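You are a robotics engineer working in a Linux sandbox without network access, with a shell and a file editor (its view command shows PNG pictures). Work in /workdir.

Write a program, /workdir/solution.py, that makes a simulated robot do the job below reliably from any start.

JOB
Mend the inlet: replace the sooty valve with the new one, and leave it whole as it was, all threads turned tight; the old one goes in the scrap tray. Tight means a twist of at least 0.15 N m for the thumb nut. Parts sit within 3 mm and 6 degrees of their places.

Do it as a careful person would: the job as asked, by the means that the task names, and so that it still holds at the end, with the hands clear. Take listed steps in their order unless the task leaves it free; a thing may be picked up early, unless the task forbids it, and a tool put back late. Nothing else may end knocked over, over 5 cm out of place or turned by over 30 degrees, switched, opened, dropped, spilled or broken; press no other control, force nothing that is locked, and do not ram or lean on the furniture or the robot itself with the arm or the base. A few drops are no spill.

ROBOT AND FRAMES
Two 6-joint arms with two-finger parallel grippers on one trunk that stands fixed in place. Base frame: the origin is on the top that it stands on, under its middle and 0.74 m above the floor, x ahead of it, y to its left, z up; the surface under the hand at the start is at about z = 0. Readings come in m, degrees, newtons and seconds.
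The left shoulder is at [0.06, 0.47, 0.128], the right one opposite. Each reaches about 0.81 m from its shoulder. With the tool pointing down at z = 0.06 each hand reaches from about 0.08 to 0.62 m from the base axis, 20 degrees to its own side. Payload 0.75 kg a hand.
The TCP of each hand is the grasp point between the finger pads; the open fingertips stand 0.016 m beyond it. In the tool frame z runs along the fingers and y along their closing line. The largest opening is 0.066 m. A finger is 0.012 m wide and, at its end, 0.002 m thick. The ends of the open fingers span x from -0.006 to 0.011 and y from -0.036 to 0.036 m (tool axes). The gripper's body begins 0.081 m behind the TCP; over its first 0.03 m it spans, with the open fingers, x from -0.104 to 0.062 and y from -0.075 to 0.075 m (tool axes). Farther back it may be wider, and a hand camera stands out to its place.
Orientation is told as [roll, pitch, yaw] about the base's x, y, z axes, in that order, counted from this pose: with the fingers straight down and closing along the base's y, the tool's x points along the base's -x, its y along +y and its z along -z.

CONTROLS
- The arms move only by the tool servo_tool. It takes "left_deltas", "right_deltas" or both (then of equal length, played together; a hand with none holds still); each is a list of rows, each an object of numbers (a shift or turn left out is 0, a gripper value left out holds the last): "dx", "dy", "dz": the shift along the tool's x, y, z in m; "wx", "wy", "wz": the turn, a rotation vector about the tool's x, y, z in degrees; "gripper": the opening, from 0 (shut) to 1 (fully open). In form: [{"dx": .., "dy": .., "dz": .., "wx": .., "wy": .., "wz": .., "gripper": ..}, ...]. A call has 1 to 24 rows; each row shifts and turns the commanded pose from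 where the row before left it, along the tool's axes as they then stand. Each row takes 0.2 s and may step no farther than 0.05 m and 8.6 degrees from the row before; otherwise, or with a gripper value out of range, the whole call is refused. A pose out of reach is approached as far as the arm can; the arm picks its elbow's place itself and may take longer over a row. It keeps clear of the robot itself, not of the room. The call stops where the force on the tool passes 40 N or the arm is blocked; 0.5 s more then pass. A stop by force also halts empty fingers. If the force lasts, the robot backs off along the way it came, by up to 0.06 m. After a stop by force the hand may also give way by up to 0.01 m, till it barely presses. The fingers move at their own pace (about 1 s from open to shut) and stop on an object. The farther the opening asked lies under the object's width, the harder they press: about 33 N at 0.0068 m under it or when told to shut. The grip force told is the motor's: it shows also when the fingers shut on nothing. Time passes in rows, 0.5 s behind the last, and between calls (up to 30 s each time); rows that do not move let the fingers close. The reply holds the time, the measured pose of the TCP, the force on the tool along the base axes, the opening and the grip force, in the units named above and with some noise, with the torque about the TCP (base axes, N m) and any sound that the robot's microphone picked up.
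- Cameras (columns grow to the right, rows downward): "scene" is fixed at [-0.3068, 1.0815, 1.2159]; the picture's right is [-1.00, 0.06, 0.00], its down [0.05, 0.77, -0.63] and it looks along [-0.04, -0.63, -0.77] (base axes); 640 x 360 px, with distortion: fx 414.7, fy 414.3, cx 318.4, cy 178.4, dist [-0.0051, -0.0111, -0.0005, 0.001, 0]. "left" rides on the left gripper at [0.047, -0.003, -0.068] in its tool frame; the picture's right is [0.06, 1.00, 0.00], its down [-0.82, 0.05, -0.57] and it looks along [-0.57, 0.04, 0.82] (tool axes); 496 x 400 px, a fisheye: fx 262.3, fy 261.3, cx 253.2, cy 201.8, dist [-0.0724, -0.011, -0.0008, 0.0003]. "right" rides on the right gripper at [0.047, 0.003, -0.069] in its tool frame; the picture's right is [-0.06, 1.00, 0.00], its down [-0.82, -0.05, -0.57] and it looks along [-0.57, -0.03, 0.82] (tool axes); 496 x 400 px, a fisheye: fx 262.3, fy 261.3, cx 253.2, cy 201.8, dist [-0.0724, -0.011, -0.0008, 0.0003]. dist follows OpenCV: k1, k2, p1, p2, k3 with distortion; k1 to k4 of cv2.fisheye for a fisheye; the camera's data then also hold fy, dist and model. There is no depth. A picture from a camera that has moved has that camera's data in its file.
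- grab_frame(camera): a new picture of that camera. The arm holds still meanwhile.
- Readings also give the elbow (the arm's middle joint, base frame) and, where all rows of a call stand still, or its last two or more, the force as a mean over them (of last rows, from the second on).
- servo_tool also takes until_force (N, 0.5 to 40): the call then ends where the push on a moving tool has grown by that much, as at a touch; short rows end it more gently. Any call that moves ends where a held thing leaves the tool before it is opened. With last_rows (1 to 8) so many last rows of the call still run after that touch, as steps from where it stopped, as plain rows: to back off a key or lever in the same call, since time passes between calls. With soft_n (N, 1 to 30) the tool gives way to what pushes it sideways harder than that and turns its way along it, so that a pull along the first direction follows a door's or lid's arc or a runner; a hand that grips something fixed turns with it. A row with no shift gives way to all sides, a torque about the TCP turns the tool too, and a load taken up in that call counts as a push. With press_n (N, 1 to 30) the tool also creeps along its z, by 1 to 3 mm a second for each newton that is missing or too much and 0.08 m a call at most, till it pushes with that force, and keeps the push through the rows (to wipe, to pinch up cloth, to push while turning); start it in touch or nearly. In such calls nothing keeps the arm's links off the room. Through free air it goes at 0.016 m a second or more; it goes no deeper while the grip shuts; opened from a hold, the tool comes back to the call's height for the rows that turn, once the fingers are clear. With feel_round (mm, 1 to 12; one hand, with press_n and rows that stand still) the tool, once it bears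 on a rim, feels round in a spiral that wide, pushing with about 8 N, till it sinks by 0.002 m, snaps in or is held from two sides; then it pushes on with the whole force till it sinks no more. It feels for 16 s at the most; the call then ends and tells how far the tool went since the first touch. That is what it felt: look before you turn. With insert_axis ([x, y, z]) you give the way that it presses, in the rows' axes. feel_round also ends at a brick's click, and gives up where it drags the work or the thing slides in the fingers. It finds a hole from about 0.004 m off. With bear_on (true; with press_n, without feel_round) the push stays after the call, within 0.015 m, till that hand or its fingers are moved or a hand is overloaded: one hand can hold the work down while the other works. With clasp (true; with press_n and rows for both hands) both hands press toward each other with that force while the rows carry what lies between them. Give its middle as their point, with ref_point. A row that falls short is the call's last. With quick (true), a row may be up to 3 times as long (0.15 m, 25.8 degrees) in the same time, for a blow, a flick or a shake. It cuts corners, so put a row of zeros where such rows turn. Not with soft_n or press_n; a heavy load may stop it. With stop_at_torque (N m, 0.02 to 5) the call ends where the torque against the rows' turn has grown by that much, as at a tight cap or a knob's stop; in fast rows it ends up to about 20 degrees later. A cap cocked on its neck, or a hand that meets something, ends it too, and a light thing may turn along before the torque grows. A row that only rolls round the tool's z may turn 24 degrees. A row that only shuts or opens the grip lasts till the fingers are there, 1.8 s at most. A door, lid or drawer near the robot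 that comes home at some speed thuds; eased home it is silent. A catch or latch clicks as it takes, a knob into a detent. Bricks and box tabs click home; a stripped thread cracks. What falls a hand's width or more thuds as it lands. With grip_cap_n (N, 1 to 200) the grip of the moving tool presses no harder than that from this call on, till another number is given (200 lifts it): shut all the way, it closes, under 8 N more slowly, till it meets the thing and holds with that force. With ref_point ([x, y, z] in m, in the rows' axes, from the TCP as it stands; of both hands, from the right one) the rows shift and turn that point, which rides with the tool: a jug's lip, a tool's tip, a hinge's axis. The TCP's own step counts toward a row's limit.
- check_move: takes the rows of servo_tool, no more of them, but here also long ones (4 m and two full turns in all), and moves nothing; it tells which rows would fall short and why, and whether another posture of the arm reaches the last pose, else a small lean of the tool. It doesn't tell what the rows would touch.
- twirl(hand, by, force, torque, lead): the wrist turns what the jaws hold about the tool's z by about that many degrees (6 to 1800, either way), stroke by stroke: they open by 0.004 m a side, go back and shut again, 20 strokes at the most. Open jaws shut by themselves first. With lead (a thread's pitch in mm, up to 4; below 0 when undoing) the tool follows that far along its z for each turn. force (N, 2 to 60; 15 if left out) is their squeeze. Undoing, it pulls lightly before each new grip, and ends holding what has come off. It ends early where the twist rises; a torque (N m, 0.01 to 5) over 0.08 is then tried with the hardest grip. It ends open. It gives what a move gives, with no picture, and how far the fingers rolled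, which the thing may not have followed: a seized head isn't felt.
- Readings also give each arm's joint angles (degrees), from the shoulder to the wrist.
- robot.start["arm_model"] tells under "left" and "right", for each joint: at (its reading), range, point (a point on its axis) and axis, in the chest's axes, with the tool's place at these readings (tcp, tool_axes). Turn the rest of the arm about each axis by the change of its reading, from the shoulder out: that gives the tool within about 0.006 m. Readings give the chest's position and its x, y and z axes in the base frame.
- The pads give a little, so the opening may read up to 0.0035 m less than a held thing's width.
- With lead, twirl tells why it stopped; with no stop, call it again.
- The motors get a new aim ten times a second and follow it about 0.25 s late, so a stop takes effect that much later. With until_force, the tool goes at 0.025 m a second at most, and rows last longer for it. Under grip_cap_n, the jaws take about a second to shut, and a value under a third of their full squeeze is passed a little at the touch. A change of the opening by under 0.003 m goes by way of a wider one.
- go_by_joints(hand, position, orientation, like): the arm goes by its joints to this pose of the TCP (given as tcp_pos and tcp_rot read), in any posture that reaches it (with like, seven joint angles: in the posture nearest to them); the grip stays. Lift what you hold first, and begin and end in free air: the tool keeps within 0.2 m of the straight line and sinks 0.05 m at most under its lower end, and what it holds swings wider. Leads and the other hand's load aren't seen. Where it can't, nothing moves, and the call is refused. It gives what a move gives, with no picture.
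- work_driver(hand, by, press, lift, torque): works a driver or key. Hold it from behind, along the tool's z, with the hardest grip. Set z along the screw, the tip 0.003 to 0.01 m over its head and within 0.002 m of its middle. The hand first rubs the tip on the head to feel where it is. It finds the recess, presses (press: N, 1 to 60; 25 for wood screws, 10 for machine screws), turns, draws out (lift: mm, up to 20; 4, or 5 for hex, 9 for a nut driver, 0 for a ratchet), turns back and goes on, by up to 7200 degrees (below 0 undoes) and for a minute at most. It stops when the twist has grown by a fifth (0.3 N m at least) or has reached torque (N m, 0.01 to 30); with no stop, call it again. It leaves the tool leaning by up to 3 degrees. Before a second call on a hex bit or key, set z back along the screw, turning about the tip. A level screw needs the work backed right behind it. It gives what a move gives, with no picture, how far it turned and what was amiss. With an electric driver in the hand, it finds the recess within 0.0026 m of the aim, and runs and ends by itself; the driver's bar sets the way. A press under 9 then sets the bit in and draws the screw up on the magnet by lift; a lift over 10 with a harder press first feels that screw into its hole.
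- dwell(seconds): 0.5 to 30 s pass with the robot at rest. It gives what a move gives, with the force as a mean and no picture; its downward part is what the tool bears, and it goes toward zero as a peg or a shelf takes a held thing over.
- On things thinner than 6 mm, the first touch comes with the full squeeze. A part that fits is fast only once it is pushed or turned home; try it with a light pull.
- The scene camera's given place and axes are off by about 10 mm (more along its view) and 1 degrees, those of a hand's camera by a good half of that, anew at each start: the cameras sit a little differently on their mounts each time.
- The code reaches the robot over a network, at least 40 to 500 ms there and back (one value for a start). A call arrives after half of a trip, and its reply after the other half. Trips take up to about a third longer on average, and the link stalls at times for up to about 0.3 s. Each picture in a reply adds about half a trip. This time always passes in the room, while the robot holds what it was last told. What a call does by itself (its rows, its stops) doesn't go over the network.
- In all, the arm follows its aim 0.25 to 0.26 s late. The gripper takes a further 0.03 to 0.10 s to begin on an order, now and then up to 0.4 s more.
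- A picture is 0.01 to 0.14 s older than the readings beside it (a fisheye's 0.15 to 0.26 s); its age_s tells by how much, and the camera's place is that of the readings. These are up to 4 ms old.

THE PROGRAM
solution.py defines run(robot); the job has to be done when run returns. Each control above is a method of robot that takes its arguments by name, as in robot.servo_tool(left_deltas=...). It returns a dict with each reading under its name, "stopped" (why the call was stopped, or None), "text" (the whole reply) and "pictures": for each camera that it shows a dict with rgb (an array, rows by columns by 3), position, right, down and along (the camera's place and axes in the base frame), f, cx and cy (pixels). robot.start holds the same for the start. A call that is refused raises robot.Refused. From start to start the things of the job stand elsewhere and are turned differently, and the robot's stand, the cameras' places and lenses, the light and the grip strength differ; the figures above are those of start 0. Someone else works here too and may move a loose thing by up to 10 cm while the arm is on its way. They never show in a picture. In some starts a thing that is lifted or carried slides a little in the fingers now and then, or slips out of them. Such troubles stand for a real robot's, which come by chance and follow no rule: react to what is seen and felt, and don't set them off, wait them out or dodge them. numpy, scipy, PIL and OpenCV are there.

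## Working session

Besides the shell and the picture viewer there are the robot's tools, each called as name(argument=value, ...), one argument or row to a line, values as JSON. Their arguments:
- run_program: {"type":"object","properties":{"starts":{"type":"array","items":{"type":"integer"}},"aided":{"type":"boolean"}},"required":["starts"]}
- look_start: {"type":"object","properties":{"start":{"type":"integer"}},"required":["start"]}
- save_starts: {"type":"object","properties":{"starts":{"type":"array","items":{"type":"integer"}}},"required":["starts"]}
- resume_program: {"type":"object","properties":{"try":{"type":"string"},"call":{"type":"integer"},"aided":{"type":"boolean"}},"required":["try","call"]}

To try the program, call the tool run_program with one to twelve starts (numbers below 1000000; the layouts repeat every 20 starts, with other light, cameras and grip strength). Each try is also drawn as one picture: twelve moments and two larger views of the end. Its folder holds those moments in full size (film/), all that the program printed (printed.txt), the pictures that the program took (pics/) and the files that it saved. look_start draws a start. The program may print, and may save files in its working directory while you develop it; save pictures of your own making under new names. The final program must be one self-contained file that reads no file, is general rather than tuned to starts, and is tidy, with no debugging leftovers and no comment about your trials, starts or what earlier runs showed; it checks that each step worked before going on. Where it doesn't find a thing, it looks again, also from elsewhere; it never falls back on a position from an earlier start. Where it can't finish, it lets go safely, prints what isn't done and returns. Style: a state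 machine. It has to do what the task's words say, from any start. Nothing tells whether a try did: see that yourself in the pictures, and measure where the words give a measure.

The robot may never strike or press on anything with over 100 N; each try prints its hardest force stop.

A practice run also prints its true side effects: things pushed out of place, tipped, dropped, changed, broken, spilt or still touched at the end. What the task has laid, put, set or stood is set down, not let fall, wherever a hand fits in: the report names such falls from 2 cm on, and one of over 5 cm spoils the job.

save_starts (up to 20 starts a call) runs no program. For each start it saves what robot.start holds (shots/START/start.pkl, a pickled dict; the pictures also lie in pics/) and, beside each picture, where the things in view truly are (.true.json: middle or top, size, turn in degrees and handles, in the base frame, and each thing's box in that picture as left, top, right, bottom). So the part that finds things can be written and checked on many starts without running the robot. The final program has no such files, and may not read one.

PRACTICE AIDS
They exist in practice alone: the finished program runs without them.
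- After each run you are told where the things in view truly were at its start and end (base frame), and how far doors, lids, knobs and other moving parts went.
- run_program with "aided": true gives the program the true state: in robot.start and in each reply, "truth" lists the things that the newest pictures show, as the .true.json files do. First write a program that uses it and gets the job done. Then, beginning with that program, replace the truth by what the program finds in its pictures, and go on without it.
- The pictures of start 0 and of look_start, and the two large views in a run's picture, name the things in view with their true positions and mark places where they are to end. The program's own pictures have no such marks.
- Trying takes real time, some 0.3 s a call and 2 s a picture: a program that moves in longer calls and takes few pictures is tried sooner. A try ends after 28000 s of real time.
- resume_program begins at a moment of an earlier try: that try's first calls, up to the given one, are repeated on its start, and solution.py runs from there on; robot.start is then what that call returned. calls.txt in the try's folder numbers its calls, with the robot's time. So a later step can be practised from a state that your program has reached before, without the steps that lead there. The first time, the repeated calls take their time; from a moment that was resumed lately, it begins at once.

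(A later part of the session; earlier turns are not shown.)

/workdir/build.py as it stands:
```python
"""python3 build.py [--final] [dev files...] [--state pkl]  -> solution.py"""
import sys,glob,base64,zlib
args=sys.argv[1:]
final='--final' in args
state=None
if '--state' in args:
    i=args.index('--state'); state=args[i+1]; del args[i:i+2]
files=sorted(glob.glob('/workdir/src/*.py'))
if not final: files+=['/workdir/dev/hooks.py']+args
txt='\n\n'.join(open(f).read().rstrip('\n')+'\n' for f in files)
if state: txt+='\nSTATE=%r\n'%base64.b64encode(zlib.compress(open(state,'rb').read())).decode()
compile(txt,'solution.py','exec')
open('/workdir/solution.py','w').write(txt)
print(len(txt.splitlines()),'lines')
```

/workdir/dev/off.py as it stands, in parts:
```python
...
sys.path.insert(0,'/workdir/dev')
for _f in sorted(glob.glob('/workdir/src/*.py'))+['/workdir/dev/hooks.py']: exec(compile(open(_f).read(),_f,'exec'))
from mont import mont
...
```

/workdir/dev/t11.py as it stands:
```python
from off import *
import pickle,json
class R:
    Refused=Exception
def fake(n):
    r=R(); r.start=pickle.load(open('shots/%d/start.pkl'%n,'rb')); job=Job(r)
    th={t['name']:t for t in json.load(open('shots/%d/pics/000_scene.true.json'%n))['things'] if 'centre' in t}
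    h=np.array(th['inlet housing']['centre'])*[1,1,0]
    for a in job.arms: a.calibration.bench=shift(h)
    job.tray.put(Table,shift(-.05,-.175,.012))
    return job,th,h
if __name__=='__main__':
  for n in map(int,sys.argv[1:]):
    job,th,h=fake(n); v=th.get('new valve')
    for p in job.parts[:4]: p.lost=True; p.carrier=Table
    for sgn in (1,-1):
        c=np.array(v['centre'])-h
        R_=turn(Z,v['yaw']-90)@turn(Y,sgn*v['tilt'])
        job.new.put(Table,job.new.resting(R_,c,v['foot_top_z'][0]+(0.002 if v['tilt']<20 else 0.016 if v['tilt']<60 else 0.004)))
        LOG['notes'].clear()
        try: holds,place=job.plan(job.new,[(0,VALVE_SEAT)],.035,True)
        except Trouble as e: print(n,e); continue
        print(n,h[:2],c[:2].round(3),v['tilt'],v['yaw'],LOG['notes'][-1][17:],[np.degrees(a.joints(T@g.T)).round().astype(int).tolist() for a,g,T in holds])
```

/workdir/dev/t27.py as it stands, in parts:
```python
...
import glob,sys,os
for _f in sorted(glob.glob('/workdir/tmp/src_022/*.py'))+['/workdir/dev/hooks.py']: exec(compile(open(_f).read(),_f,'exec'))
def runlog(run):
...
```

```bash
cd /workdir; cat src/45_search.py | head -5; echo ......; cat src/65_plans.py src/70_hands.py
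```

```text
def blobs(view, colour, seen):
    """Filled outlines of the patches of a colour, the largest first; glare may break up the yellow of the tray."""
    mask = (shows(colour, view.smooth) & seen).astype(np.uint8)
    mask = cv2.morphologyEx(cv2.morphologyEx(mask, cv2.MORPH_CLOSE, np.ones((3, 3))), cv2.MORPH_OPEN, np.ones((3, 3)))
    outlines = sorted(cv2.findContours(mask, cv2.RETR_EXTERNAL, cv2.CHAIN_APPROX_SIMPLE)[0], key=cv2.contourArea)
......
# ------------------------------------------------------------------ choosing hands, grasps and places

class Planner(Bench):
    """Weighs the ways of taking a part from where it is to where it is wanted.

    Holds that have led to trouble count as dearer from then on.
    """

    def __init__(self, robot):
        super().__init__(robot)
        self.setbacks, self.attempt = Counter(), []

    def ease(self, arm, T, lift=0.0):
        """The cost of working at the tool pose T, and up to lift above it; infinite if the arm cannot."""
        q = arm.rough_joints(T)
        if not (arm.allows(q, 1.5) and (not lift or arm.allows(arm.rough_joints(raised(T, lift))))):
            return np.inf
        q = np.degrees(q)
        return (max(0, 60 - q[2]) / 12 + max(0, abs(q[5]) - 110) / 30 + abs(q[5]) / 400
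                + max(0, 35 - q[4]) / 10 + max(0, abs(q[3]) - 70) / 40 + max(0, abs(q[0]) - 100) / 10)

    def crowding(self, obstacles, T, opening, graze=0.0):
        """The cost of the lack of room round a hand that comes to T along its fingers."""
        room = min(self.room(obstacles, T @ shift(0, 0, -back), opening) for back in (0, 0.02))
        return max(0, 0.006 - room) * 400 if room + graze > 0.001 else np.inf

    def options(self, part, holds, places, lift, picking=False):
        """For each hold (arm, grasp) that can work at one of the places (cost, pose): the least cost and that pose."""
        found, obstacles = {}, {arm: self.obstacles(arm, [part], hands=False) for arm in self.arms}
        for arm, grasp in holds:
            best = (np.inf, None)
            poses = [(cost + more, T @ skew) for cost, T in places for more, skew in grasp.skews[:None if picking else 1]]
            for cost, T in sorted(poses, key=least):
                if cost < best[0] - 0.1 and (T @ grasp.T)[2, 2] < -0.35:
                    cost += self.ease(arm, T @ grasp.T, lift)
                    if cost < best[0] - 0.1:
                        best = min(best, (cost + self.crowding(obstacles[arm], T @ grasp.T, grasp.opening, grasp.graze), T), key=least)
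            if best[0] < np.inf:
                found[arm, grasp] = best[0] + grasp.cost / 2 + self.setbacks[arm, grasp] + self.setbacks[arm, part], best[1]
        return found

    def sources(self, part):
        """The holds in which a part can be taken up as it lies."""
        holds = [(arm, grasp) for arm in self.arms for grasp in part.grasps if grasp.firm or not self.seated(part)]
        return self.options(part, holds, [(0, part.place)], 0.03 if self.seated(part) and part not in self.nuts else 0.012, True)

    def plan(self, part, places, lift, seating=False):
        """The best way to take a part to one of the places, or None: the holds (arm, grasp, pose of the part) and that place.

        A part that lies so that no grasp serves both ends is passed from one hand to the other in the air.
        """
        sources, places = self.sources(part), [(cost, T @ twin) for cost, T in places for twin in part.twins]
        targets = self.options(part, [hold for hold in sources if hold[1].firm or not seating], places, lift)
        if targets:
            key = min(targets, key=lambda key: sources[key][0] + targets[key][0])
            return [(*key, sources[key][1])], targets[key][1]
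        takers = [arm for arm in self.arms if any(giver is not arm for giver, _ in sources)]
        targets = self.options(part, [(arm, grasp) for arm in takers for grasp in part.grasps if grasp.firm], places, lift)
        pairs = sorted(((sources[a][0] + targets[b][0], a, b) for a in sources for b in targets if a[0] is not b[0]), key=least)
        ways = []
        for cost, (giver, first), (taker, second) in pairs:
            giving = [(shape, inverse(T)) for width in (first.width, first.opening) for shape, T in hand_shapes(first.T, width)]
            cost += max(self.crowding(giving, second.T, width) for width in (second.width, second.opening))
            if cost < np.inf:
                more, T = self.meeting(part, giver, first, taker, second)
                ways.append((cost + more, [(giver, first, sources[giver, first][1]), (taker, second, T)], targets[taker, second][1]))
                if len(ways) >= 6 and min(way[0] for way in ways) < np.inf or len(ways) >= 20:
                    break
        return min((way for way in ways if way[0] < np.inf), key=least, default=[None])[1:] or None

    def stepping_stone(self, part, *errand):
        """A free place to which one hand can take a part.

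        Best is one from which the errand can be planned, next one from which the part can be stood upright.
        """
        def serves(sources, places):
            return self.options(part, sources, [(0, T @ twin) for T in places for twin in part.twins], 0.02)

        was, sources, spots, found = part.place, self.sources(part), self.parking(part), []
        places = [(cost / 2 + angle(T[:3, 2], Z) / 25 + 3 * self.chance.random(), T) for cost, spot in spots
                  for _, T in self.attitudes(part, spot) if distance(T, was)[0] > 0.04]
        for _, T in sorted(places, key=least) if sources else ():
            if serves(sources, [T]):
                part.put(Table, T)
                found.append((0 if self.plan(part, *errand) else 1 if serves(self.sources(part), [spot for _, spot in spots]) else 2, T))
                part.put(Table, was)
                if found[-1][0] == 0 or len(found) == 12:
                    break
        return min(found, key=least, default=(None, None))[1]

    def attitudes(self, part, spot):
        """The poses in which a part may be laid down on a spot, numbered by the side that it lies on."""
        obstacles = self.obstacles(self.arms[0], [part], hands=False)
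        poses = [(k, part.resting(turn(Z, yaw) @ R, spot[:2, 3], self.ground(spot[:3, 3])))
                 for k, R in enumerate(part.lying) for yaw in range(0, 360, 45)]
        return [(k, T) for k, T in poses
                if all(shape.clearance(apply(back @ raised(T, 0.006), part.skin), 0.01) > 0.005 for shape, back in obstacles)]

    def improvise(self, part):
        """Adds to a part's grasps the roomiest of many narrow ones with the very fingertips, for the tight spot that it lies in."""
        obstacles, found = self.obstacles(self.arms[0], [part], hands=False), []
        for like in self.chance.choice(part.grasps, 6000):
            spin = turn(Z, self.chance.uniform(-15, 15) * (part in self.nuts))
            R = spin @ like.T @ turn(Y, self.chance.uniform(-40, 40))
            grasp = Grasp(apply(spin, like.contact), R[:3, 2], R[:3, 1], (0.0045, 0, 0.013), like.width, like.width + 0.006, 3, graze=0.0035)
            T = part.place @ grasp.T
            if T[2, 2] < -0.35 and min(self.ease(arm, T, 0.012) for arm in self.arms) < 6:
                room = min(self.room(obstacles, T @ shift(0, 0, -back), grasp.opening) for back in (0, 0.02))
                if room > -0.0015 and self.room([(part.shape, inverse(part.place))], T, grasp.opening) > 0.001:
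                    found.append((-room, grasp))
        part.grasps = part.grasps + [grasp for _, grasp in sorted(found, key=least)[:20]]

    def meeting(self, part, giver, first, taker, second):
        """The best pose in the air for passing a part from one grasp to another, and its cost."""
        level = aligning(first.T[:3, 2] - second.T[:3, 2], taker.side * Y) @ shift(-second.contact)
        turns = [turn(Z, yaw) @ turn(X, pitch) @ turn(Y, roll) @ level
                 for yaw in (-30, 0, 30) for pitch in (-20, 0, 20) for roll in range(0, 360, 30)]
        turns = [R for R in turns if max((R @ grasp.T)[2, 2] for grasp in (first, second)) < 0.2]
        poses = []
        for R, p in itertools.product(turns, itertools.product((-0.1, -0.02), (-0.12, 0, 0.12, 0.2), (0.13, 0.18, 0.24))):
            T = shift(p) @ R
            cost = 15 * p[2] + (self.ground(np.array(p)) > BOARD_TOP) + self.ease(giver, T @ first.T)
            if cost < np.inf:
                poses.append((cost + self.ease(taker, T @ second.T) + self.ease(taker, T @ second.T @ shift(0, 0, -0.04)) / 4, T))
        obstacles = self.obstacles(giver, [part], hands=False)
        for cost, T in sorted(poses, key=least):
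            if cost < np.inf and all(self.room(obstacles, T @ grasp.T @ shift(0, 0, -back), grasp.opening) > 0.015
                                     for grasp in (first, second) for back in (0, 0.04)):
                return cost, T
        return np.inf, None

    def parking(self, part):
        """Free places for a part, with their costs: near by, and away from the mast, the table's edge and the new valve."""
        places = []
        for x, y in [*itertools.product((-0.165, -0.21), np.arange(-0.28, 0.29, 0.04)),
                     *itertools.product((-0.08, 0, 0.07), (-0.33, 0.33)), (0.07, -0.16), (0.07, -0.2)]:
            T = part.resting(np.eye(4), (x, y), self.ground(np.array([x, y, 0])))
            others = [(other, other.shape.clearance(apply(inverse(other.place) @ T, part.skin), 0.15))
                      for other in self.parts if other is not part and not other.lost and other.carrier is Table]
            from_base = apply(inverse(self.arms[0].base), (x, y, 0))
            from_mast = np.linalg.norm(from_base[:2])
            if from_base[0] > 0.02 and from_mast > 0.16 and all(room > (0.012 if other is self.tray else 0.045) for other, room in others):
                near = sum(max(0, 0.15 - room) for other, room in others if other is self.new)
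                over_tray = np.mean([self.in_tray(p) for p in np.linspace(part.place[:3, 3], T[:3, 3], 10)])
                places.append((4 * np.linalg.norm((x, y) - part.middle[:2]) + 15 * near + 2 * over_tray + 15 * max(0, 0.24 - from_mast)
                               + 10 * max(0, 0.1 - from_base[0]) + 0.5 * (x > 0.05), T))
        return places

    def vantages(self, spot, height):
        """Arms and tool poses from which a spot is in plain sight, the handiest first."""
        found = []
        for arm, yaw, aside, more in itertools.product(self.arms, range(0, 360, 30), (0.5, 0.1), (0, 0.03, 0.06)):
            T = downward(spot + (height + more) * Z, yaw) @ shift(aside * (height + more), 0, 0)
            cost = self.ease(arm, T) + (0.5 - aside) + distance(T, arm.pose)[0] + 100 * more
            eye = apply(T, arm.calibration.mount[:3, 3])
            if cost < np.inf:
                obstacles = self.obstacles(arm, hands=False)
                hidden = any(shape.hides(apply(back, eye), apply(back, [spot + 0.02 * Z]), 0.003)[0] for shape, back in obstacles[1:])
                if self.room(obstacles, T, FULL_OPENING) > 0.012:
                    found.append((cost + 4 * hidden, arm, T))
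        return [option[1:] for option in sorted(found, key=least)]
# ------------------------------------------------------------------ handling the parts

# Where to aim in turn beside the studs, with x outward from the shoulder: the soft arm swings out a little as it sinks.
STUD_AIMS = [(-0.0007, 0), *ring(0.0009, -0.0007, n=6)[[3, 1, 5, 2, 4, 0]], *ring(0.0018, -0.0007, n=7)[[3, 6, 2, 5, 1, 4, 0]]]


class Awkward(Exception):
    """A part lies so that no hand can take it where it is wanted."""


class Hands(Planner):
    """Picking parts up, passing them on, setting them down and putting them over the studs."""

    def approach(self, part, places, lift, seating=False):
        """Plans the way of a part, looks at it closely and brings the open fingers round it."""
        for _ in range(4):
            way = self.plan(part, places, lift, seating)
            if not way:
                raise Awkward(part, places, lift, seating)
            (arm, grasp, T), *_ = way[0]
            self.attempt = [key for hand, hold, _ in way[0] for key in ((hand, hold), (hand, part))]
            entry = inverse(part.place) @ T @ grasp.T
            self.take_turn(arm)
            self.travel(arm, self.reachable(arm, part.place @ entry @ shift(0, 0, -0.04)), grasp.opening)
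            view = self.look(arm)
            if not (view.anchored if self.seated(part) else self.locate(arm, view, part)):
                if not self.seated(part):
                    part.lose()
                raise Trouble(f"the {part.name} is not where it was")
            goal = part.place @ entry
            if (np.less(distance(goal, T @ grasp.T), (0.012, 15)).all() and self.ease(arm, goal) < np.inf
                    and self.crowding(self.obstacles(arm, [part]), goal, grasp.opening, grasp.graze) < np.inf):
                self.move(arm, arm.line(self.reachable(arm, goal @ shift(0, 0, -0.022))))
                self.move(arm, arm.line(goal, 0.008))
                arm.settle(goal, 0.001)
                return way
        raise Trouble(f"the {part.name} keeps out of reach")

    def close(self, arm, part, grasp):
        arm.grip(0, 15)
        note('close', arm.width, grasp.width)
        if not -0.004 < arm.width - grasp.width < (0.015 if grasp.skews[1:] else 0.003):
            arm.grip(grasp.opening)
            if self.seated(part):
                part.lose()
            raise Trouble(f"the fingers did not close on the {part.name} as they should")
        arm.grip(0, 35)
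        self.hold(arm, part, grasp)

    def hold(self, arm, part, grasp):
        """Notes that the fingers have centred and squared a part between them."""
        held = inverse(arm.pose) @ part.place
        square = aligning(held[:3, :3] @ grasp.T[:3, 1], Y) @ pose(held[:3, :3])
        part.put(arm, arm.pose @ shift(apply(held, grasp.contact) * (1, 0, 1)) @ square @ shift(-grasp.contact))
        part.grasp, arm.load = grasp, part

    def check_hold(self, arm):
        """Looks at the held part, to see that it is still there and how it sits."""
        part, view = arm.load, self.look(arm)
        view.shows_load = self.measure_hold(arm, view)
        note('hold', arm.width, mm(six(part.offset @ part.grasp.T)))
        if abs(arm.width - part.grasp.width + 0.0005) > 0.0045:
            raise Trouble(f"the {part.name} has slipped")
        return view

    def lift(self, arm, height):
        self.move(arm, arm.line(self.reachable(arm, raised(arm.pose, min(height, 0.03))), 0.006))
        if height > 0.03:
            self.move(arm, arm.line(self.reachable(arm, raised(arm.pose, height - 0.03))))
        self.check_hold(arm)

    def fetch(self, part, places, lift, seating=False):
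        """Takes a part up in a grasp that serves one of the places; gives the arm and that place."""
        holds, place = self.approach(part, places, lift, seating)
        arm, grasp, _ = holds[0]
        clear = 0.04 if self.seated(part) else 0.025
        self.close(arm, part, grasp)
        self.lift(arm, clear)
        for taker, grasp, T in holds[1:]:
            self.pass_on(arm, taker, grasp, T)
            arm = taker
        return arm, place

    def pass_on(self, giver, taker, grasp, T):
        """Hands the held part over at the pose T."""
        part = giver.load
        self.travel(giver, self.tool_for(part, T))
        self.travel(taker, part.place @ grasp.T @ shift(0, 0, -0.045), grasp.opening)
        for back in (0.025, 0):
            fit = self.fit_part(taker, self.look(taker), part, part.place, around(grasp.contact, spread(0.005, 6)), 24)
            if not fit.sound:
                raise Trouble(f"the {part.name} is not seen in the other hand")
            part.put(giver, fit.place)
            self.move(taker, taker.line(part.place @ grasp.T @ shift(0, 0, -back), 0.008))
        taker.settle(part.place @ grasp.T, 0.001)
        opening = part.grasp.width + 0.012
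        self.close(taker, part, grasp)
        self.withdraw(giver, opening)
        self.take_turn(taker)
        self.check_hold(taker)

    def tool_for(self, part, T):
        return T @ inverse(part.offset)

    def hover(self, arm, place, height):
        """Brings the held part over its place and measures it there."""
        self.travel(arm, self.reachable(arm, self.tool_for(arm.load, raised(place, height))))
        return self.check_hold(arm)

    def touch_down(self, arm, goal, beyond):
        """Lowers the hand to goal and on, by beyond at the most, till something bears it."""
        self.move(arm, arm.line(raised(goal, 0.002), 0.006), touching=True)
        for depth in np.arange(0.001, beyond, 0.002):
            self.move(arm, arm.line(raised(goal, -depth), 0.003), touching=True)
            if (arm.pose - goal)[2, 3] + depth > 0.0025:
                return True
        return False

    def withdraw(self, arm, opening):
        arm.grip(opening)
        arm.load = None
        arm.aim = arm.q + np.clip(arm.aim - arm.q, -FRICTION_BAND, FRICTION_BAND)
        self.move(arm, arm.line(self.reachable(arm, arm.pose @ shift(0, 0, -0.04)), 0.008))

    def release(self, arm, carrier, place):
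        part = arm.load
        part.put(carrier, place)
        self.withdraw(arm, min(arm.width + 0.011, part.grasp.opening))

    def set_down(self, arm, place):
        part = arm.load
        self.hover(arm, place, 0.02)
        goal = self.tool_for(part, place)
        arm.settle(raised(goal, 0.016), 0.0015)
        self.touch_down(arm, goal, 0.02)
        note('set down', part.name, mm(gap(part.place, place)))
        self.release(arm, Table, part.place)
        if not self.locate(arm, self.look(arm), part):
            part.lose()
            raise Trouble(f"the {part.name} is not seen where it was set down")
        note('lies', part.name, mm(gap(part.place, place)))

    def put_over_studs(self, arm, seat):
        """Puts the held part over the studs, in line with its seat on the housing."""
        part, tips = arm.load, STUD_TOP - seat[2, 3]
        entry = max(tips, -part.shape.corners[:, 2].min())

        def goal(height, aim=(0, 0)):
            outward = (arm.base @ turn(Z, np.degrees(arm.q[0])))[:2, :2]
            return shift(*outward @ aim, 0) @ self.tool_for(part, self.housing.pose @ raised(seat, height))

        if part is self.new:
            self.travel(arm, self.reachable(arm, raised(goal(tips), 0.03) @ shift(-0.05, 0, 0)))
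            self.look(arm)
        self.hover(arm, self.housing.pose @ seat, tips + 0.012)
        if part is not self.new:
            self.measure_play(arm, self.new if part is self.manifold else self.manifold)
        for aim in STUD_AIMS:
            self.move(arm, arm.line(goal(entry + 0.004), 0.004))
            if not self.check_hold(arm).shows_load:
                raise Trouble(f"the {part.name} is not seen in the fingers")
            arm.settle(goal(entry + 0.0025, aim), 0.0005, part.offset[:3, 3], 6)
            note('over', mm(gap(part.place, self.housing.pose @ raised(seat, tips))))
            self.move(arm, arm.line(goal(tips - 0.0055, aim), 0.002), touching=True)
            if part not in self.nuts and 0.0005 < STUD_TOP - part.place[2, 3] < 0.003:
                note('again', 1000 * (part.place[2, 3] - STUD_TOP))
                self.move(arm, arm.line(goal(tips - 0.0085, aim), 0.002), touching=True)
            self.housing.unsettle(0.0005)
            felt, seen = part.place[2, 3], self.check_hold(arm).shows_load
            note('seen', mm(gap(part.place, self.housing.pose @ raised(seat, tips))), 'felt %.1f' % (1000 * (felt - STUD_TOP)))
            if seen and max(felt, part.place[2, 3]) < STUD_TOP - (0.0016 if part in self.nuts else 0.002):
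                return
        raise Trouble(f"the {part.name} does not go over the studs")

    def seat_flange(self, part, seat):
        """Fetches a valve or the manifold and slides it down the studs to its seat."""
        arm, place = self.fetch(part, [(0, self.housing.pose @ seat)], 0.035, seating=True)
        seat = part.nearest_twin(seat, inverse(self.housing.pose) @ place)
        self.put_over_studs(arm, seat)
        self.touch_down(arm, self.tool_for(part, self.housing.pose @ seat), 0.008)
        note('home', mm(gap(part.place, self.housing.pose @ seat)))
        self.housing.unsettle(0.0005)
        self.release(arm, Table, part.place)
        if not self.find_on_housing(arm, self.look(arm), part) or not self.seated(part):
            raise Trouble(f"the {part.name} is not down on its seat")

    def put_away(self, arm):
        """Sets down what a hand holds in whatever way it can."""
        part, obstacles = arm.load, self.obstacles(arm)
        places = [(cost + 0.5 * k + 2 * self.tool_for(part, T @ twin)[2, 2] + self.chance.random() / 2, T @ twin)
                  for cost, spot in self.parking(part)
                  for k, T in self.attitudes(part, spot) for twin in part.twins if self.tool_for(part, T @ twin)[2, 2] < -0.35]
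        places = [(cost + self.ease(arm, self.tool_for(part, T), 0.02), T) for cost, T in sorted(places, key=least)[:1500]]
        for graze, (cost, T) in itertools.product((0, 0.004, 0.015), sorted(places, key=least)):
            if cost < np.inf and self.crowding(obstacles, self.tool_for(part, T), arm.width + 0.011, graze) < np.inf:
                return self.set_down(arm, T)
        raise Trouble(f"there is no place for the {part.name}")
```

```bash
cd /workdir; cat src/75_nuts.py src/80_job.py; cat dev/hooks.py; cat dev/sum.sh
```

```text
# ------------------------------------------------------------------ turning the nuts

SWING = 150             # the wrist rolls from this many degrees on one side to as many on the other
STROKE = PITCH * SWING / 180
TIGHT = 0.24            # N m: the 0.15 asked for, the wrist's own friction and a margin


class Fitter(Hands):
    """Turning a nut that stands on a stud, stroke by stroke."""

    def height(self, nut):
        return nut.offset[2, 3] - NUT_SEATS[0][2, 3]

    def gauge(self, arm, nut):
        """Measures how high a nut stands on its stud."""
        fit = self.fit_part(arm, self.look(arm), nut, nut.place, spread((0.0004, 0.0004, 0.003), 0.5), 8)
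        if fit.good < 20 or fit.share < 0.45:
            nut.lose()
            raise Trouble("a thumb nut is not seen on its stud")
        nut.offset = raised(nut.offset, (fit.place - nut.place)[2, 3])
        note('gauge', round(1000 * self.height(nut), 1))

    def on_stud(self, arm, nut, grasp):
        """The nut's pose on its stud, turned like the hand."""
        like = arm.pose @ inverse(grasp.T)
        return shift(nut.place[:3, 3]) @ aligning(like[:3, 2], Z) @ pose(like[:3, :3])

    def regrip(self, arm, nut, grasp, roll, gauge, force=30):
        """Lets go of the nut, rolls the wrist back and grips it anew."""
        arm.grip(0.03)
        if not arm.roll(roll):
            raise Trouble(f"the {arm.name} hand cannot turn freely")
        self.housing.unsettle(0.0003)
        if gauge:
            self.gauge(arm, nut)
        arm.settle(self.on_stud(arm, nut, grasp) @ grasp.T, 0.0012)
        arm.grip(0, force)
        note('grip', arm.width, mm(gap(arm.pose, self.on_stud(arm, nut, grasp) @ grasp.T))[:3], arm.twist)
        if abs(arm.width - grasp.width + 0.001) > 0.004:
            raise Trouble("the fingers missed a thumb nut")

    def comes_off(self, arm, nut, grasp):
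        """Pulls lightly at the gripped nut: takes it if it comes, and eases off if it holds."""
        before, place = arm.pose, self.on_stud(arm, nut, grasp)
        self.move(arm, arm.line(raised(before, 0.005), 0.003), touching=True)
        self.housing.unsettle(0.001)
        note('pull', mm(gap(arm.pose, before))[:3], arm.width, arm.twist)
        if (arm.pose - before)[2, 3] < 0.0025:
            arm.servo(arm.rows_to(arm.joints(before)))
            return False
        nut.put(arm, arm.pose @ inverse(before) @ place)
        self.hold(arm, nut, grasp)
        return True

    def take_off(self, nut):
        [(arm, grasp, _)], place = self.approach(nut, self.parking(nut), 0.02)
        for stroke in range(16):
            self.regrip(arm, nut, grasp, SWING, gauge=stroke % 3 == 0)
            arm.roll(-SWING)
            nut.offset = raised(nut.offset, STROKE)
            if (self.height(nut) > THREAD + STROKE / 2 or stroke > 8) and self.comes_off(arm, nut, grasp):
                self.lift(arm, 0.015)
                return self.set_down(arm, place)
        raise Trouble("a thumb nut does not come off")

    def turn_on(self, arm):
        """One stroke clockwise; False if the nut came to a stop."""
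        return all(arm.roll(to, 8, stop_at_torque=0.12) for to in (0, SWING)) and arm.twist < 0.12

    def put_on(self, nut):
        """Puts a nut on a free stud and turns it, and lets go only when its thread has caught."""
        arm, place = self.fetch(nut, [(0, self.housing.pose @ seat) for seat in self.seats(nut)], 0.018, seating=True)
        seat = min(self.seats(nut), key=lambda seat: distance(self.housing.pose @ seat, place)[0])
        for _ in range(3):
            seat = min((seat @ turn(Z, yaw) for yaw in range(0, 360, 5)),
                       key=lambda T: abs(np.degrees(arm.joints(self.tool_for(nut, self.housing.pose @ T))[5]) + SWING))
            self.put_over_studs(arm, seat)
            if np.linalg.norm(nut.offset[:2, 3]) > 0.0025 or angle(nut.offset[:3, 2], -Z) > 5:
                raise Trouble("a thumb nut sits askew in the fingers")
            self.turn_on(arm)
            self.check_hold(arm)
            nut.put(self.housing, self.housing.pose @ raised(seat, nut.place[2, 3] - seat[2, 3]))
            note('true', self.height(nut))
            if self.height(nut) < THREAD + STROKE or not self.comes_off(arm, nut, nut.grasp):
                return self.withdraw(arm, 0.03)
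            self.lift(arm, 0.012)
        raise Trouble("a thumb nut does not catch its thread")

    def wring(self, arm):
        """Turns a seated nut on, a little at a time, till the twist is enough in the mean of three readings."""
        twists = [0.0] * 3
        while np.mean(twists[-3:]) < TIGHT and len(twists) < 17 and arm.aim[5] < JOINT_HIGH[5]:
            arm.roll(np.degrees(arm.aim[5]) + 3)
            twists.append(arm.twist)
            note('wring', np.degrees([arm.aim[5], arm.q[5]]).round(1), arm.twist, arm.width)
        return np.mean(twists[-3:]) >= TIGHT

    def run_down(self, nut):
        """Turns a nut down its stud and tight."""
        [(arm, grasp, _)], _ = self.approach(nut, [(0, nut.place)], 0)
        stops = 0
        for stroke in range(14):
            self.regrip(arm, nut, grasp, -SWING + 17 * stops, gauge=stroke % 3 == 0 or stops, force=30 + 5 * stops)
            self.move(arm, arm.line(raised(arm.pose, -0.002), 0.003), touching=True)
            before, free = arm.q[5], self.turn_on(arm)
            nut.offset = raised(nut.offset, PITCH * (before - arm.q[5]) / (2 * np.pi))
            if free:
                continue
            stops += 1
            if self.height(nut) < 0.002 and self.wring(arm):
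                arm.roll(np.degrees(arm.q[5]))
                self.withdraw(arm, 0.03)
                self.housing.unsettle(0.001)
                self.gauge(arm, nut)
                return self.height(nut) < 0.0015
            if stops == 4:
                break
        self.withdraw(arm, 0.03)
        return False
# ------------------------------------------------------------------ the job

class Job(Fitter):
    """The state machine: each state is a method that gives the name of the next."""

    def __init__(self, robot):
        super().__init__(robot)
        self.robot, self.surveyed, self.laid = robot, False, False
        self.tight, self.troubles, self.errands, self.looked = [], [], [], []

    def run(self, state="find_bench"):
        while state != "end":
            try:
                state = getattr(self, state)()
            except Awkward as awkward:
                self.errands.append(awkward.args)
                state = "rearrange" if len(self.errands) < 12 else "give_up"
            except (Trouble, self.robot.Refused) as trouble:
                print(f"{state}: {trouble}")
                note('TROUBLE', trouble)
                self.troubles.append(state)
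                state = "give_up" if self.troubles.count(state) > 5 or len(self.troubles) > 15 else "recover"

    def find_bench(self):
        """Finds the housing roughly, in the first pictures or from farther viewpoints."""
        pictures = self.robot.start["pictures"]
        for arm in self.arms:
            arm.measure_mount(pictures[arm.name])
        views = [(View(pictures[arm.name], arm.gains), arm.camera) for arm in self.arms]
        for x in (0.22, 0.36, None):
            score, bench = max((find_plate(*seen, (0.1, 0.5), (-0.25, 0.25), range(-30, 31, 10)) for seen in views),
                               key=lambda found: found[0])
            if score > 0.45:
                break
            if x is None:
                print("Nothing is done: the housing is not to be seen.")
                return "end"
            for arm in self.arms:
                arm.follow(arm.line(downward((x, 0.14 * arm.side, 0.34))))
            views = [(arm.picture(), arm.camera) for arm in self.arms]
        for arm in self.arms:
            arm.calibration.bench = bench
        return "survey"

    def survey(self):
        """Each arm looks at the housing from two sides, which shows how the arm is bent."""
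        for arm in self.arms[::-1]:
            self.take_turn(arm)
            self.travel(arm, self.reachable(arm, self.housing.pose @ downward((0.01, 0.06 * arm.side, 0.24))))
            self.find_housing(arm, first=not self.surveyed)
            self.travel(arm, self.reachable(arm, self.housing.pose @ downward((0, 0.06 * arm.side, 0.2), -70 * arm.side)))
            self.look(arm)
        self.surveyed = True
        return "choose"

    def choose(self):
        """The step that the state of the parts calls for."""
        if any(part.lost for part in self.parts):
            return "search"
        if self.seated(self.old):
            if any(map(self.seated, self.nuts)):
                return "unscrew"
            return "lift_manifold" if self.seated(self.manifold) else "scrap_old"
        steps = [("scrap_old", self.laid and self.in_tray(self.old.middle)), ("fit_valve", self.seated(self.new)),
                 ("fit_manifold", self.seated(self.manifold)),
                 ("tighten", all(nut in self.tight for nut in self.nuts if self.seated(nut))),
                 ("start_nut", all(map(self.seated, self.nuts)))]
        return next((step for step, done in steps if not done), "inspect")

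    def search(self):
        """Looks for a lost part from one more place: near where it was, closely at what resembles it, then all over."""
        part = next(part for part in self.parts if part.lost)
        if part.leads is None:
            last = part.middle * (1, 1, 0)
            spots = sorted((np.array([x, y, 0]) for x in (0.07, -0.13, -0.3) for y in (-0.36, -0.18, 0, 0.18, 0.36)),
                           key=lambda spot: np.linalg.norm(spot - last))
            part.leads, self.looked = [(spot, 0.23) for spot in [last, last] + 2 * spots], []
        if not part.leads:
            print(f"search: the {part.name} is nowhere to be seen")
            return "give_up"
        spot, height = part.leads.pop(0)
        before = [T for seen, was, T in self.looked if np.linalg.norm(seen - spot) < 0.03 and was == height]
        for arm, goal in self.vantages(spot, height):
            if all(distance(goal, T)[1] > 80 for T in before):
                self.looked.append((spot, height, goal))
                self.take_turn(arm)
                self.travel(arm, goal, FULL_OPENING)
                view = self.look(arm)
                if not (self.find_on_housing(arm, view, part) or self.locate(arm, view, part, plainly=height > 0.2)):
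                    known = [seen for seen, was, *_ in self.looked + part.leads if was < 0.2]
                    hints = [p for p in view.hints if sum(np.linalg.norm(p - seen) < 0.04 for seen in known) < 2]
                    part.leads[:0] = [(p, 0.12) for p in hints[:2]]
                note('found', part.name, not part.lost, mm(six(part.place)))
                break
        return "choose"

    def rearrange(self):
        """Lays a part that cannot be taken where it is wanted in a better place first."""
        part = self.errands[-1][0]
        if self.seated(part):
            raise Trouble(f"no hand reaches the {part.name}")
        if part is self.old and self.in_tray(part.middle):
            self.laid = True
            return "choose"
        if not self.sources(part):
            self.improvise(part)
        place = self.stepping_stone(*self.errands[-1])
        if place is None:
            raise Trouble(f"no hand can get at the {part.name} as it lies")
        self.set_down(*self.fetch(part, [(0, place)], 0.02))
        return "choose"

    def unscrew(self):
        self.take_off(next(filter(self.seated, self.nuts)))
        return "choose"

    def lift_manifold(self):
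        self.set_down(*self.fetch(self.manifold, self.parking(self.manifold), 0.02))
        return "choose"

    def scrap_old(self):
        places = [(0.2 * k + yaw % 180 / 60, self.tray.place @ self.old.resting(turn(Z, yaw) @ R, (0, 0), TRAY_FLOOR))
                  for k, R in enumerate(self.old.lying) for yaw in (0, 180)]
        self.laid = False
        arm, place = self.fetch(self.old, places, 0.04)
        in_tray, aside = inverse(self.tray.place) @ place, 0.03 * self.tool_for(self.old, place)[:3, 0] * (1, 1, 0)
        if not any(self.locate(arm, self.hover(arm, shift(aside) @ place, height), self.tray) for height in (0.045, 0.1)):
            self.tray.lose()
            raise Trouble("the scrap tray is not where it was")
        self.set_down(arm, self.tray.place @ in_tray)
        self.locate(arm, self.look(arm), self.tray)
        self.laid = all(map(self.in_tray, apply(self.old.place, 0.9 * self.old.shape.corners)))
        return "choose"

    def fit_valve(self):
        self.seat_flange(self.new, VALVE_SEAT)
        return "choose"

    def fit_manifold(self):
        self.seat_flange(self.manifold, MANIFOLD_SEAT)
        return "choose"

    def start_nut(self):
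        self.put_on(next(nut for nut in self.nuts if not self.seated(nut)))
        return "choose"

    def tighten(self):
        nut = next(nut for nut in self.nuts if self.seated(nut) and nut not in self.tight)
        if self.run_down(nut):
            self.tight.append(nut)
            return "choose"
        if self.height(nut) > 0.002:
            self.take_off(nut)
        raise Trouble("a thumb nut did not come tight")

    def inspect(self):
        """Sees that the old valve still lies in the tray, and takes the hands away."""
        arm = self.arms[int(self.tray.middle[1] < self.arms[0].base[1, 3])]
        self.take_turn(arm)
        self.travel(arm, self.reachable(arm, downward((*self.tray.middle[:2], 0.2))), FULL_OPENING)
        view = self.look(arm)
        for part in (self.tray, self.old):
            if not self.locate(arm, view, part):
                part.lose()
        if self.choose() != "inspect":
            raise Trouble("the sooty valve is not seen in the tray")
        self.travel(arm, self.home(arm))
        print("Done: the new valve is in, both nuts are tight and the sooty valve lies in the scrap tray.")
        return "end"

    def recover(self):
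        """Frees both hands, and looks the housing over anew."""
        self.setbacks.update(self.attempt)
        self.attempt = []
        for arm in sorted(self.arms, key=lambda arm: arm.load is not None):
            self.free_hand(arm)
            self.travel(arm, self.home(arm))
        return "survey"

    def free_hand(self, arm):
        part = arm.load
        if part:
            arm.grip(0, 35)
            if arm.width > max(part.grasp.width / 2, 0.002):
                self.move(arm, arm.line(self.reachable(arm, raised(arm.pose, 0.03)), 0.006))
                self.hold(arm, part, part.grasp)
                self.measure_hold(arm, self.look(arm))
                return self.put_away(arm)
            part.lose()
        if distance(arm.pose, self.home(arm))[0] > 0.05:
            self.withdraw(arm, arm.width + 0.01 if arm.squeeze > 3 else arm.width)
        arm.load = None

    def give_up(self):
        """Lowers what is held till it rests, lets go and tells what is left."""
        for arm in self.arms:
            try:
                if arm.load:
                    self.touch_down(arm, arm.pose, arm.pose[2, 3])
                    self.release(arm, Table, arm.load.place)
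                self.free_hand(arm)
                self.travel(arm, self.home(arm))
            except (Trouble, self.robot.Refused) as trouble:
                print(f"give_up: {trouble}")
        left = [("the sooty valve is not in the scrap tray", self.in_tray(self.old.middle) and not self.old.lost),
                ("the new valve is not fitted", self.seated(self.new)),
                ("the manifold is not on its seat", self.seated(self.manifold)),
                ("the nuts have not both been tightened", len(self.tight) == len(self.nuts))]
        print("Not finished:", "; ".join(text for text, done in left if not done) or "the last check failed")
        return "end"


def run(robot):
    Job(robot).run()
import pickle, traceback, time, base64, zlib
np.set_printoptions(linewidth=200, suppress=True, precision=4)
LOG = dict(calls=[], learn=[], fits=[], notes=[], moves=[])
STATE = None
def mm(x): return np.r_[x[:3]*1e3, np.degrees(x[3:])].round(1) + 0
def note(*a):
    LOG['notes'].append('%d ' % Spy.n + ' '.join(' '.join(str(x) for x in a).split()).replace('[ ', '[').replace(' ]', ']'))
class Spy:
    n = 0
    def __init__(s, robot): s.r = robot; s.start = robot.start; s.Refused = robot.Refused
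    def __getattr__(s, name):
        f = getattr(s.r, name)
        def call(**k):
            Spy.n += 1
            o = f(**k)
            c = {a: b for a, b in o.items() if a != 'pictures'}
            if 'pictures' in o: c['pictures'] = {h: {a: b for a, b in p.items() if a != 'rgb'} for h, p in o['pictures'].items()}
            LOG['calls'].append((Spy.n, name, k, c))
            return o
        return call
_pic = Arm.picture
def picture(s):
    v = _pic(s); v.id = (Spy.n, s.name); v.q = s.q.copy(); v.width = s.width; return v
Arm.picture = picture
_learn = Belief.learn
def learn(s, function, fit, floor):
    pred = function(s.x)
    _learn(s, function, fit, floor)
    LOG['learn'].append(dict(n=Spy.n, what=function.__name__, id=getattr(fit.view, 'id', None), q=getattr(fit.view, 'q', None), T=fit.T, info=fit.info, pull=fit.pull, pred=pred, post=function(s.x), x=s.x.copy(), good=fit.good, sought=fit.sought))
Belief.learn = learn
_fit = Fit.__init__
def fit_init(s, view, lines, prior, *a, **k):
    _fit(s, view, lines, prior, *a, **k); s.view = view
    LOG['fits'].append(dict(id=getattr(view, 'id', None), prior=prior, T=s.T, good=s.good, sought=s.sought, score=s.score, px=view.pixels(apply(s.T, s.points)).astype(np.float32), misses=s.misses.astype(np.float32),
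                            all=np.vstack([np.zeros((0, 2))]+[view.pixels(apply(s.T, l[0])) for l in lines(inverse(s.T)[:3, 3])]).astype(np.float32)))
Fit.__init__ = fit_init
_follow = Arm.follow
def follow(s, path, *a, **k):
    q0, t0 = s.q.copy(), s.pose
    r = _follow(s, path, *a, **k)
    LOG['moves'].append(dict(n=Spy.n, arm=s.name, q0=q0, goal=path[-1], q=s.q.copy(), miss=gap(s.pose, s.tool(path[-1])), way=gap(s.tool(path[-1]), t0), stopped=s.stopped, k=k))
    return r
Arm.follow = follow
def _wrap(name):
    f = getattr(Job, name)
    def g(s):
        note('==', name)
        robot = s.robot
        for a in s.arms + [s]: a.robot = None
        open('state_%03d.pkl' % Spy.n, 'wb').write(dumps((name, Spy.n, s)))
        for a in s.arms + [s]: a.robot = robot
        return f(s)
    setattr(Job, name, g)
import io
class _P(pickle.Pickler):
    def persistent_id(s, o):
        return _NAMES.get(id(o))
class _U(pickle.Unpickler):
    def persistent_load(s, n): return eval(n)
_NAMES = {id(v): k for k, v in list(globals().items()) if isinstance(v, Shape) or (isinstance(v, type) and v.__module__ == Job.__module__) or k.endswith('_GRASPS')}
for _k in [k for k in _NAMES.values() if k.endswith('_GRASPS')]:
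    for _i, _g in enumerate(globals()[_k]): _NAMES[id(_g)] = '%s[%d]' % (_k, _i)
def dumps(o):
    b = io.BytesIO(); _P(b).dump(o); return b.getvalue()
def loads(b): return _U(io.BytesIO(b)).load()
for _n in [n for n, f in vars(Job).items() if callable(f) and f.__code__.co_argcount == 1 and not n.startswith('_') and n != 'choose']: _wrap(_n)
_look = Bench.look
def look(s, arm, view=None, but=None):
    t0, h0, n = arm.pose, s.housing.pose, len(LOG['fits']); v = _look(s, arm, view, but)
    note('look', arm.name[0], ' '.join('%d/%d' % (f['good'], f['sought']) for f in LOG['fits'][n:]), 'corr', mm(gap(arm.pose, t0)), 'slid', mm(gap(s.housing.pose, h0))[[0, 1, 5]], 'at', (1000 * arm.pose[:3, 3]).round().astype(int)); return v
Bench.look = look
_fp = Bench.fit_part
def fit_part(s, arm, view, part, T, *a, **k):
    f = _fp(s, arm, view, part, T, *a, **k)
    LOG['fits'][-1].update(part=part.name, gains=arm.gains, sound=f.sound, pipe=((abs(f.misses) < 1) & (f.points[:, 2] > .012)).sum())
    if f.sound or not (a[2:] or part.lost): note('  fit', part.name, '%d/%d' % (f.good, f.sought), 'moved', mm(gap(f.place, T)), 'tilt %.0f' % angle(f.place[:3, 2], Z))
    return f
Bench.fit_part = fit_part
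_detour = Bench.detour
def detour(s, arm, goal, clear):
    t = time.process_time(); p = _detour(s, arm, goal, clear)
    note('detour', arm.name, p and len(p), 'top', p and round(max(arm.tool(q)[2, 3] for q in p), 2), np.degrees(arm.q).round(), np.degrees(arm.joints(goal)).round(), 'cpu %.1f' % (time.process_time() - t)); return p
Bench.detour = detour
_plan = Planner.plan
def plan(s, part, *a):
    t = time.process_time(); way = _plan(s, part, *a)
    if not way: note('plan', part.name, 'none at', mm(six(part.place)), 'cpu %.1f' % (time.process_time() - t)); return way
    holds, place = way
    note('plan', part.name, *['%s g%d %s' % (arm.name, part.grasps.index(g), (1000 * T[:3, 3]).round()) for arm, g, T in holds], 'to', (1000 * place[:3, 3]).round(), 'cpu %.1f' % (time.process_time() - t)); return way
Planner.plan = plan
def resume(robot):
    name, Spy.n, job = loads(zlib.decompress(base64.b64decode(STATE)))
    for a in job.arms + [job]: a.robot = robot
    return job, name
def main(robot):
    if not STATE: return _run(robot)
    job, state = resume(robot)
    job.run(state)
_run = globals().get('run')
def run(robot):
    t = time.process_time()
    try: main(Spy(robot))
    except Exception: print(traceback.format_exc()[-1500:])
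    pickle.dump(LOG, open('log.pkl', 'wb'))
    open('notes.txt', 'w').write('\n'.join(LOG['notes']) + '\n')
    print('calls', Spy.n, 'pics', sum(c[1] == 'grab_frame' for c in LOG['calls']), 'cpu %.0f' % (time.process_time() - t))
for d in /workdir/runs/$1*; do echo "#### $(basename $d)"; grep -E "${2:-==|TROUBLE}" $d/notes.txt | cut -c1-${3:-130} | sed 's/== //' | tr '\n' '|'; echo; done
```

```bash
cd /workdir; python3 build.py; cd dev; (timeout 500 python3 mock.py layouts 0 1 2 3 4 > ../tmp/mock_a.txt 2>&1 &); timeout 500 python3 mock.py layouts 10 11 12 13 14 > ../tmp/mock_b.txt 2>&1; sleep 5; tail -n 30 ../tmp/mock_a.txt ../tmp/mock_b.txt | cut -c1-250
```

```text
2125 lines
==> ../tmp/mock_a.txt <==
0 [-0.26  0.08] 0.42 0.26 0.47 0.39 0.41 0.49 0.41 0.29 | [-165 -160 0] [70 -160 12] [14 -330 0]  18s
1 [-0.21 -0.02] 0.41 0.26 0.47 0.36 0.50 0.45 0.43 0.29 | [0 330 0] [70 -160 12] [14 -330 0] [-50 31s
2 [-0.21  0.03] 0.40 0.30 0.47 0.36 0.48 0.45 0.43 0.29 | [0 330 0] [70 -160 12] [14 -330 0] [-50 28s
3 [-0.31 -0.02] 0.41 0.30 0.48 0.39 0.56 0.49 0.40 0.29 | [70 330 0] [70 -160 12] [14 -330 0] [-5 23s

==> ../tmp/mock_b.txt <==
10 [-0.36 -0.02] 0.35 0.34 0.31 0.39 0.56 0.33 0.37 0.33 | [-210 160 0] [-165 -160 0] [-151 -40 0] 21s
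11 [-0.26  0.03] 0.41 0.26 0.47 0.40 0.64 0.49 0.43 0.29 | [0 330 0] [70 -160 12] [14 -330 0] [-50 28s
12 [-0.31  0.08] 0.38 0.30 0.47 0.39 0.66 0.48 0.37 0.29 | [-165 -120 0] [70 -160 12] [14 -330 0]  27s
13 [-0.31 -0.02] 0.41 0.30 0.48 0.39 0.71 0.49 0.43 0.29 | [0 330 0] [70 -160 12] [14 -330 0] [-50 23s
14 [-0.31  0.03] 0.41 0.34 0.32 0.39 0.45 0.35 0.43 0.37 | [0 330 0] [-165 -160 0] [84 -160 12] [- 16s
```

```bash
cd /workdir; cat > build.py <<'EOF'
"""python3 build.py [--final] [dev files...] [--state pkl]  -> solution.py"""
import sys,glob,base64,zlib,re
args=sys.argv[1:]
final='--final' in args
state=None
if '--state' in args:
    i=args.index('--state'); state=args[i+1]; del args[i:i+2]
files=sorted(glob.glob('/workdir/src/*.py'))
if not final: files+=['/workdir/dev/hooks.py']+args
txt='\n\n'.join(open(f).read().rstrip('\n')+'\n' for f in files)
if final: txt=re.sub(r'(?m)^ *note\(.*\n','',txt)
if state: txt+='\nSTATE=%r\n'%base64.b64encode(zlib.compress(open(state,'rb').read())).decode()
compile(txt,'solution.py','exec')
open('/workdir/solution.py','w').write(txt)
print(len(txt.splitlines()),'lines')
EOF
python3 build.py --final; grep -n "note\|mm(" solution.py | head; python3 -m pyflakes solution.py 2>&1 | head; python3 build.py; tail -n 3 tmp/mock_a.txt | cut -c1-200
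```

```text
2002 lines
python3.13: No module named pyflakes
2125 lines
2 [-0.21  0.03] 0.40 0.30 0.47 0.36 0.48 0.45 0.43 0.29 | [0 330 0] [70 -160 12] [14 -330 0] [-50 28s
3 [-0.31 -0.02] 0.41 0.30 0.48 0.39 0.56 0.49 0.40 0.29 | [70 330 0] [70 -160 12] [14 -330 0] [-5 23s
4 [-0.31 -0.02] 0.37 0.30 0.32 0.39 0.49 0.35 0.40 0.29 | [-210 200 0] [70 -160 12] [-151 80 0] [ 24s
```

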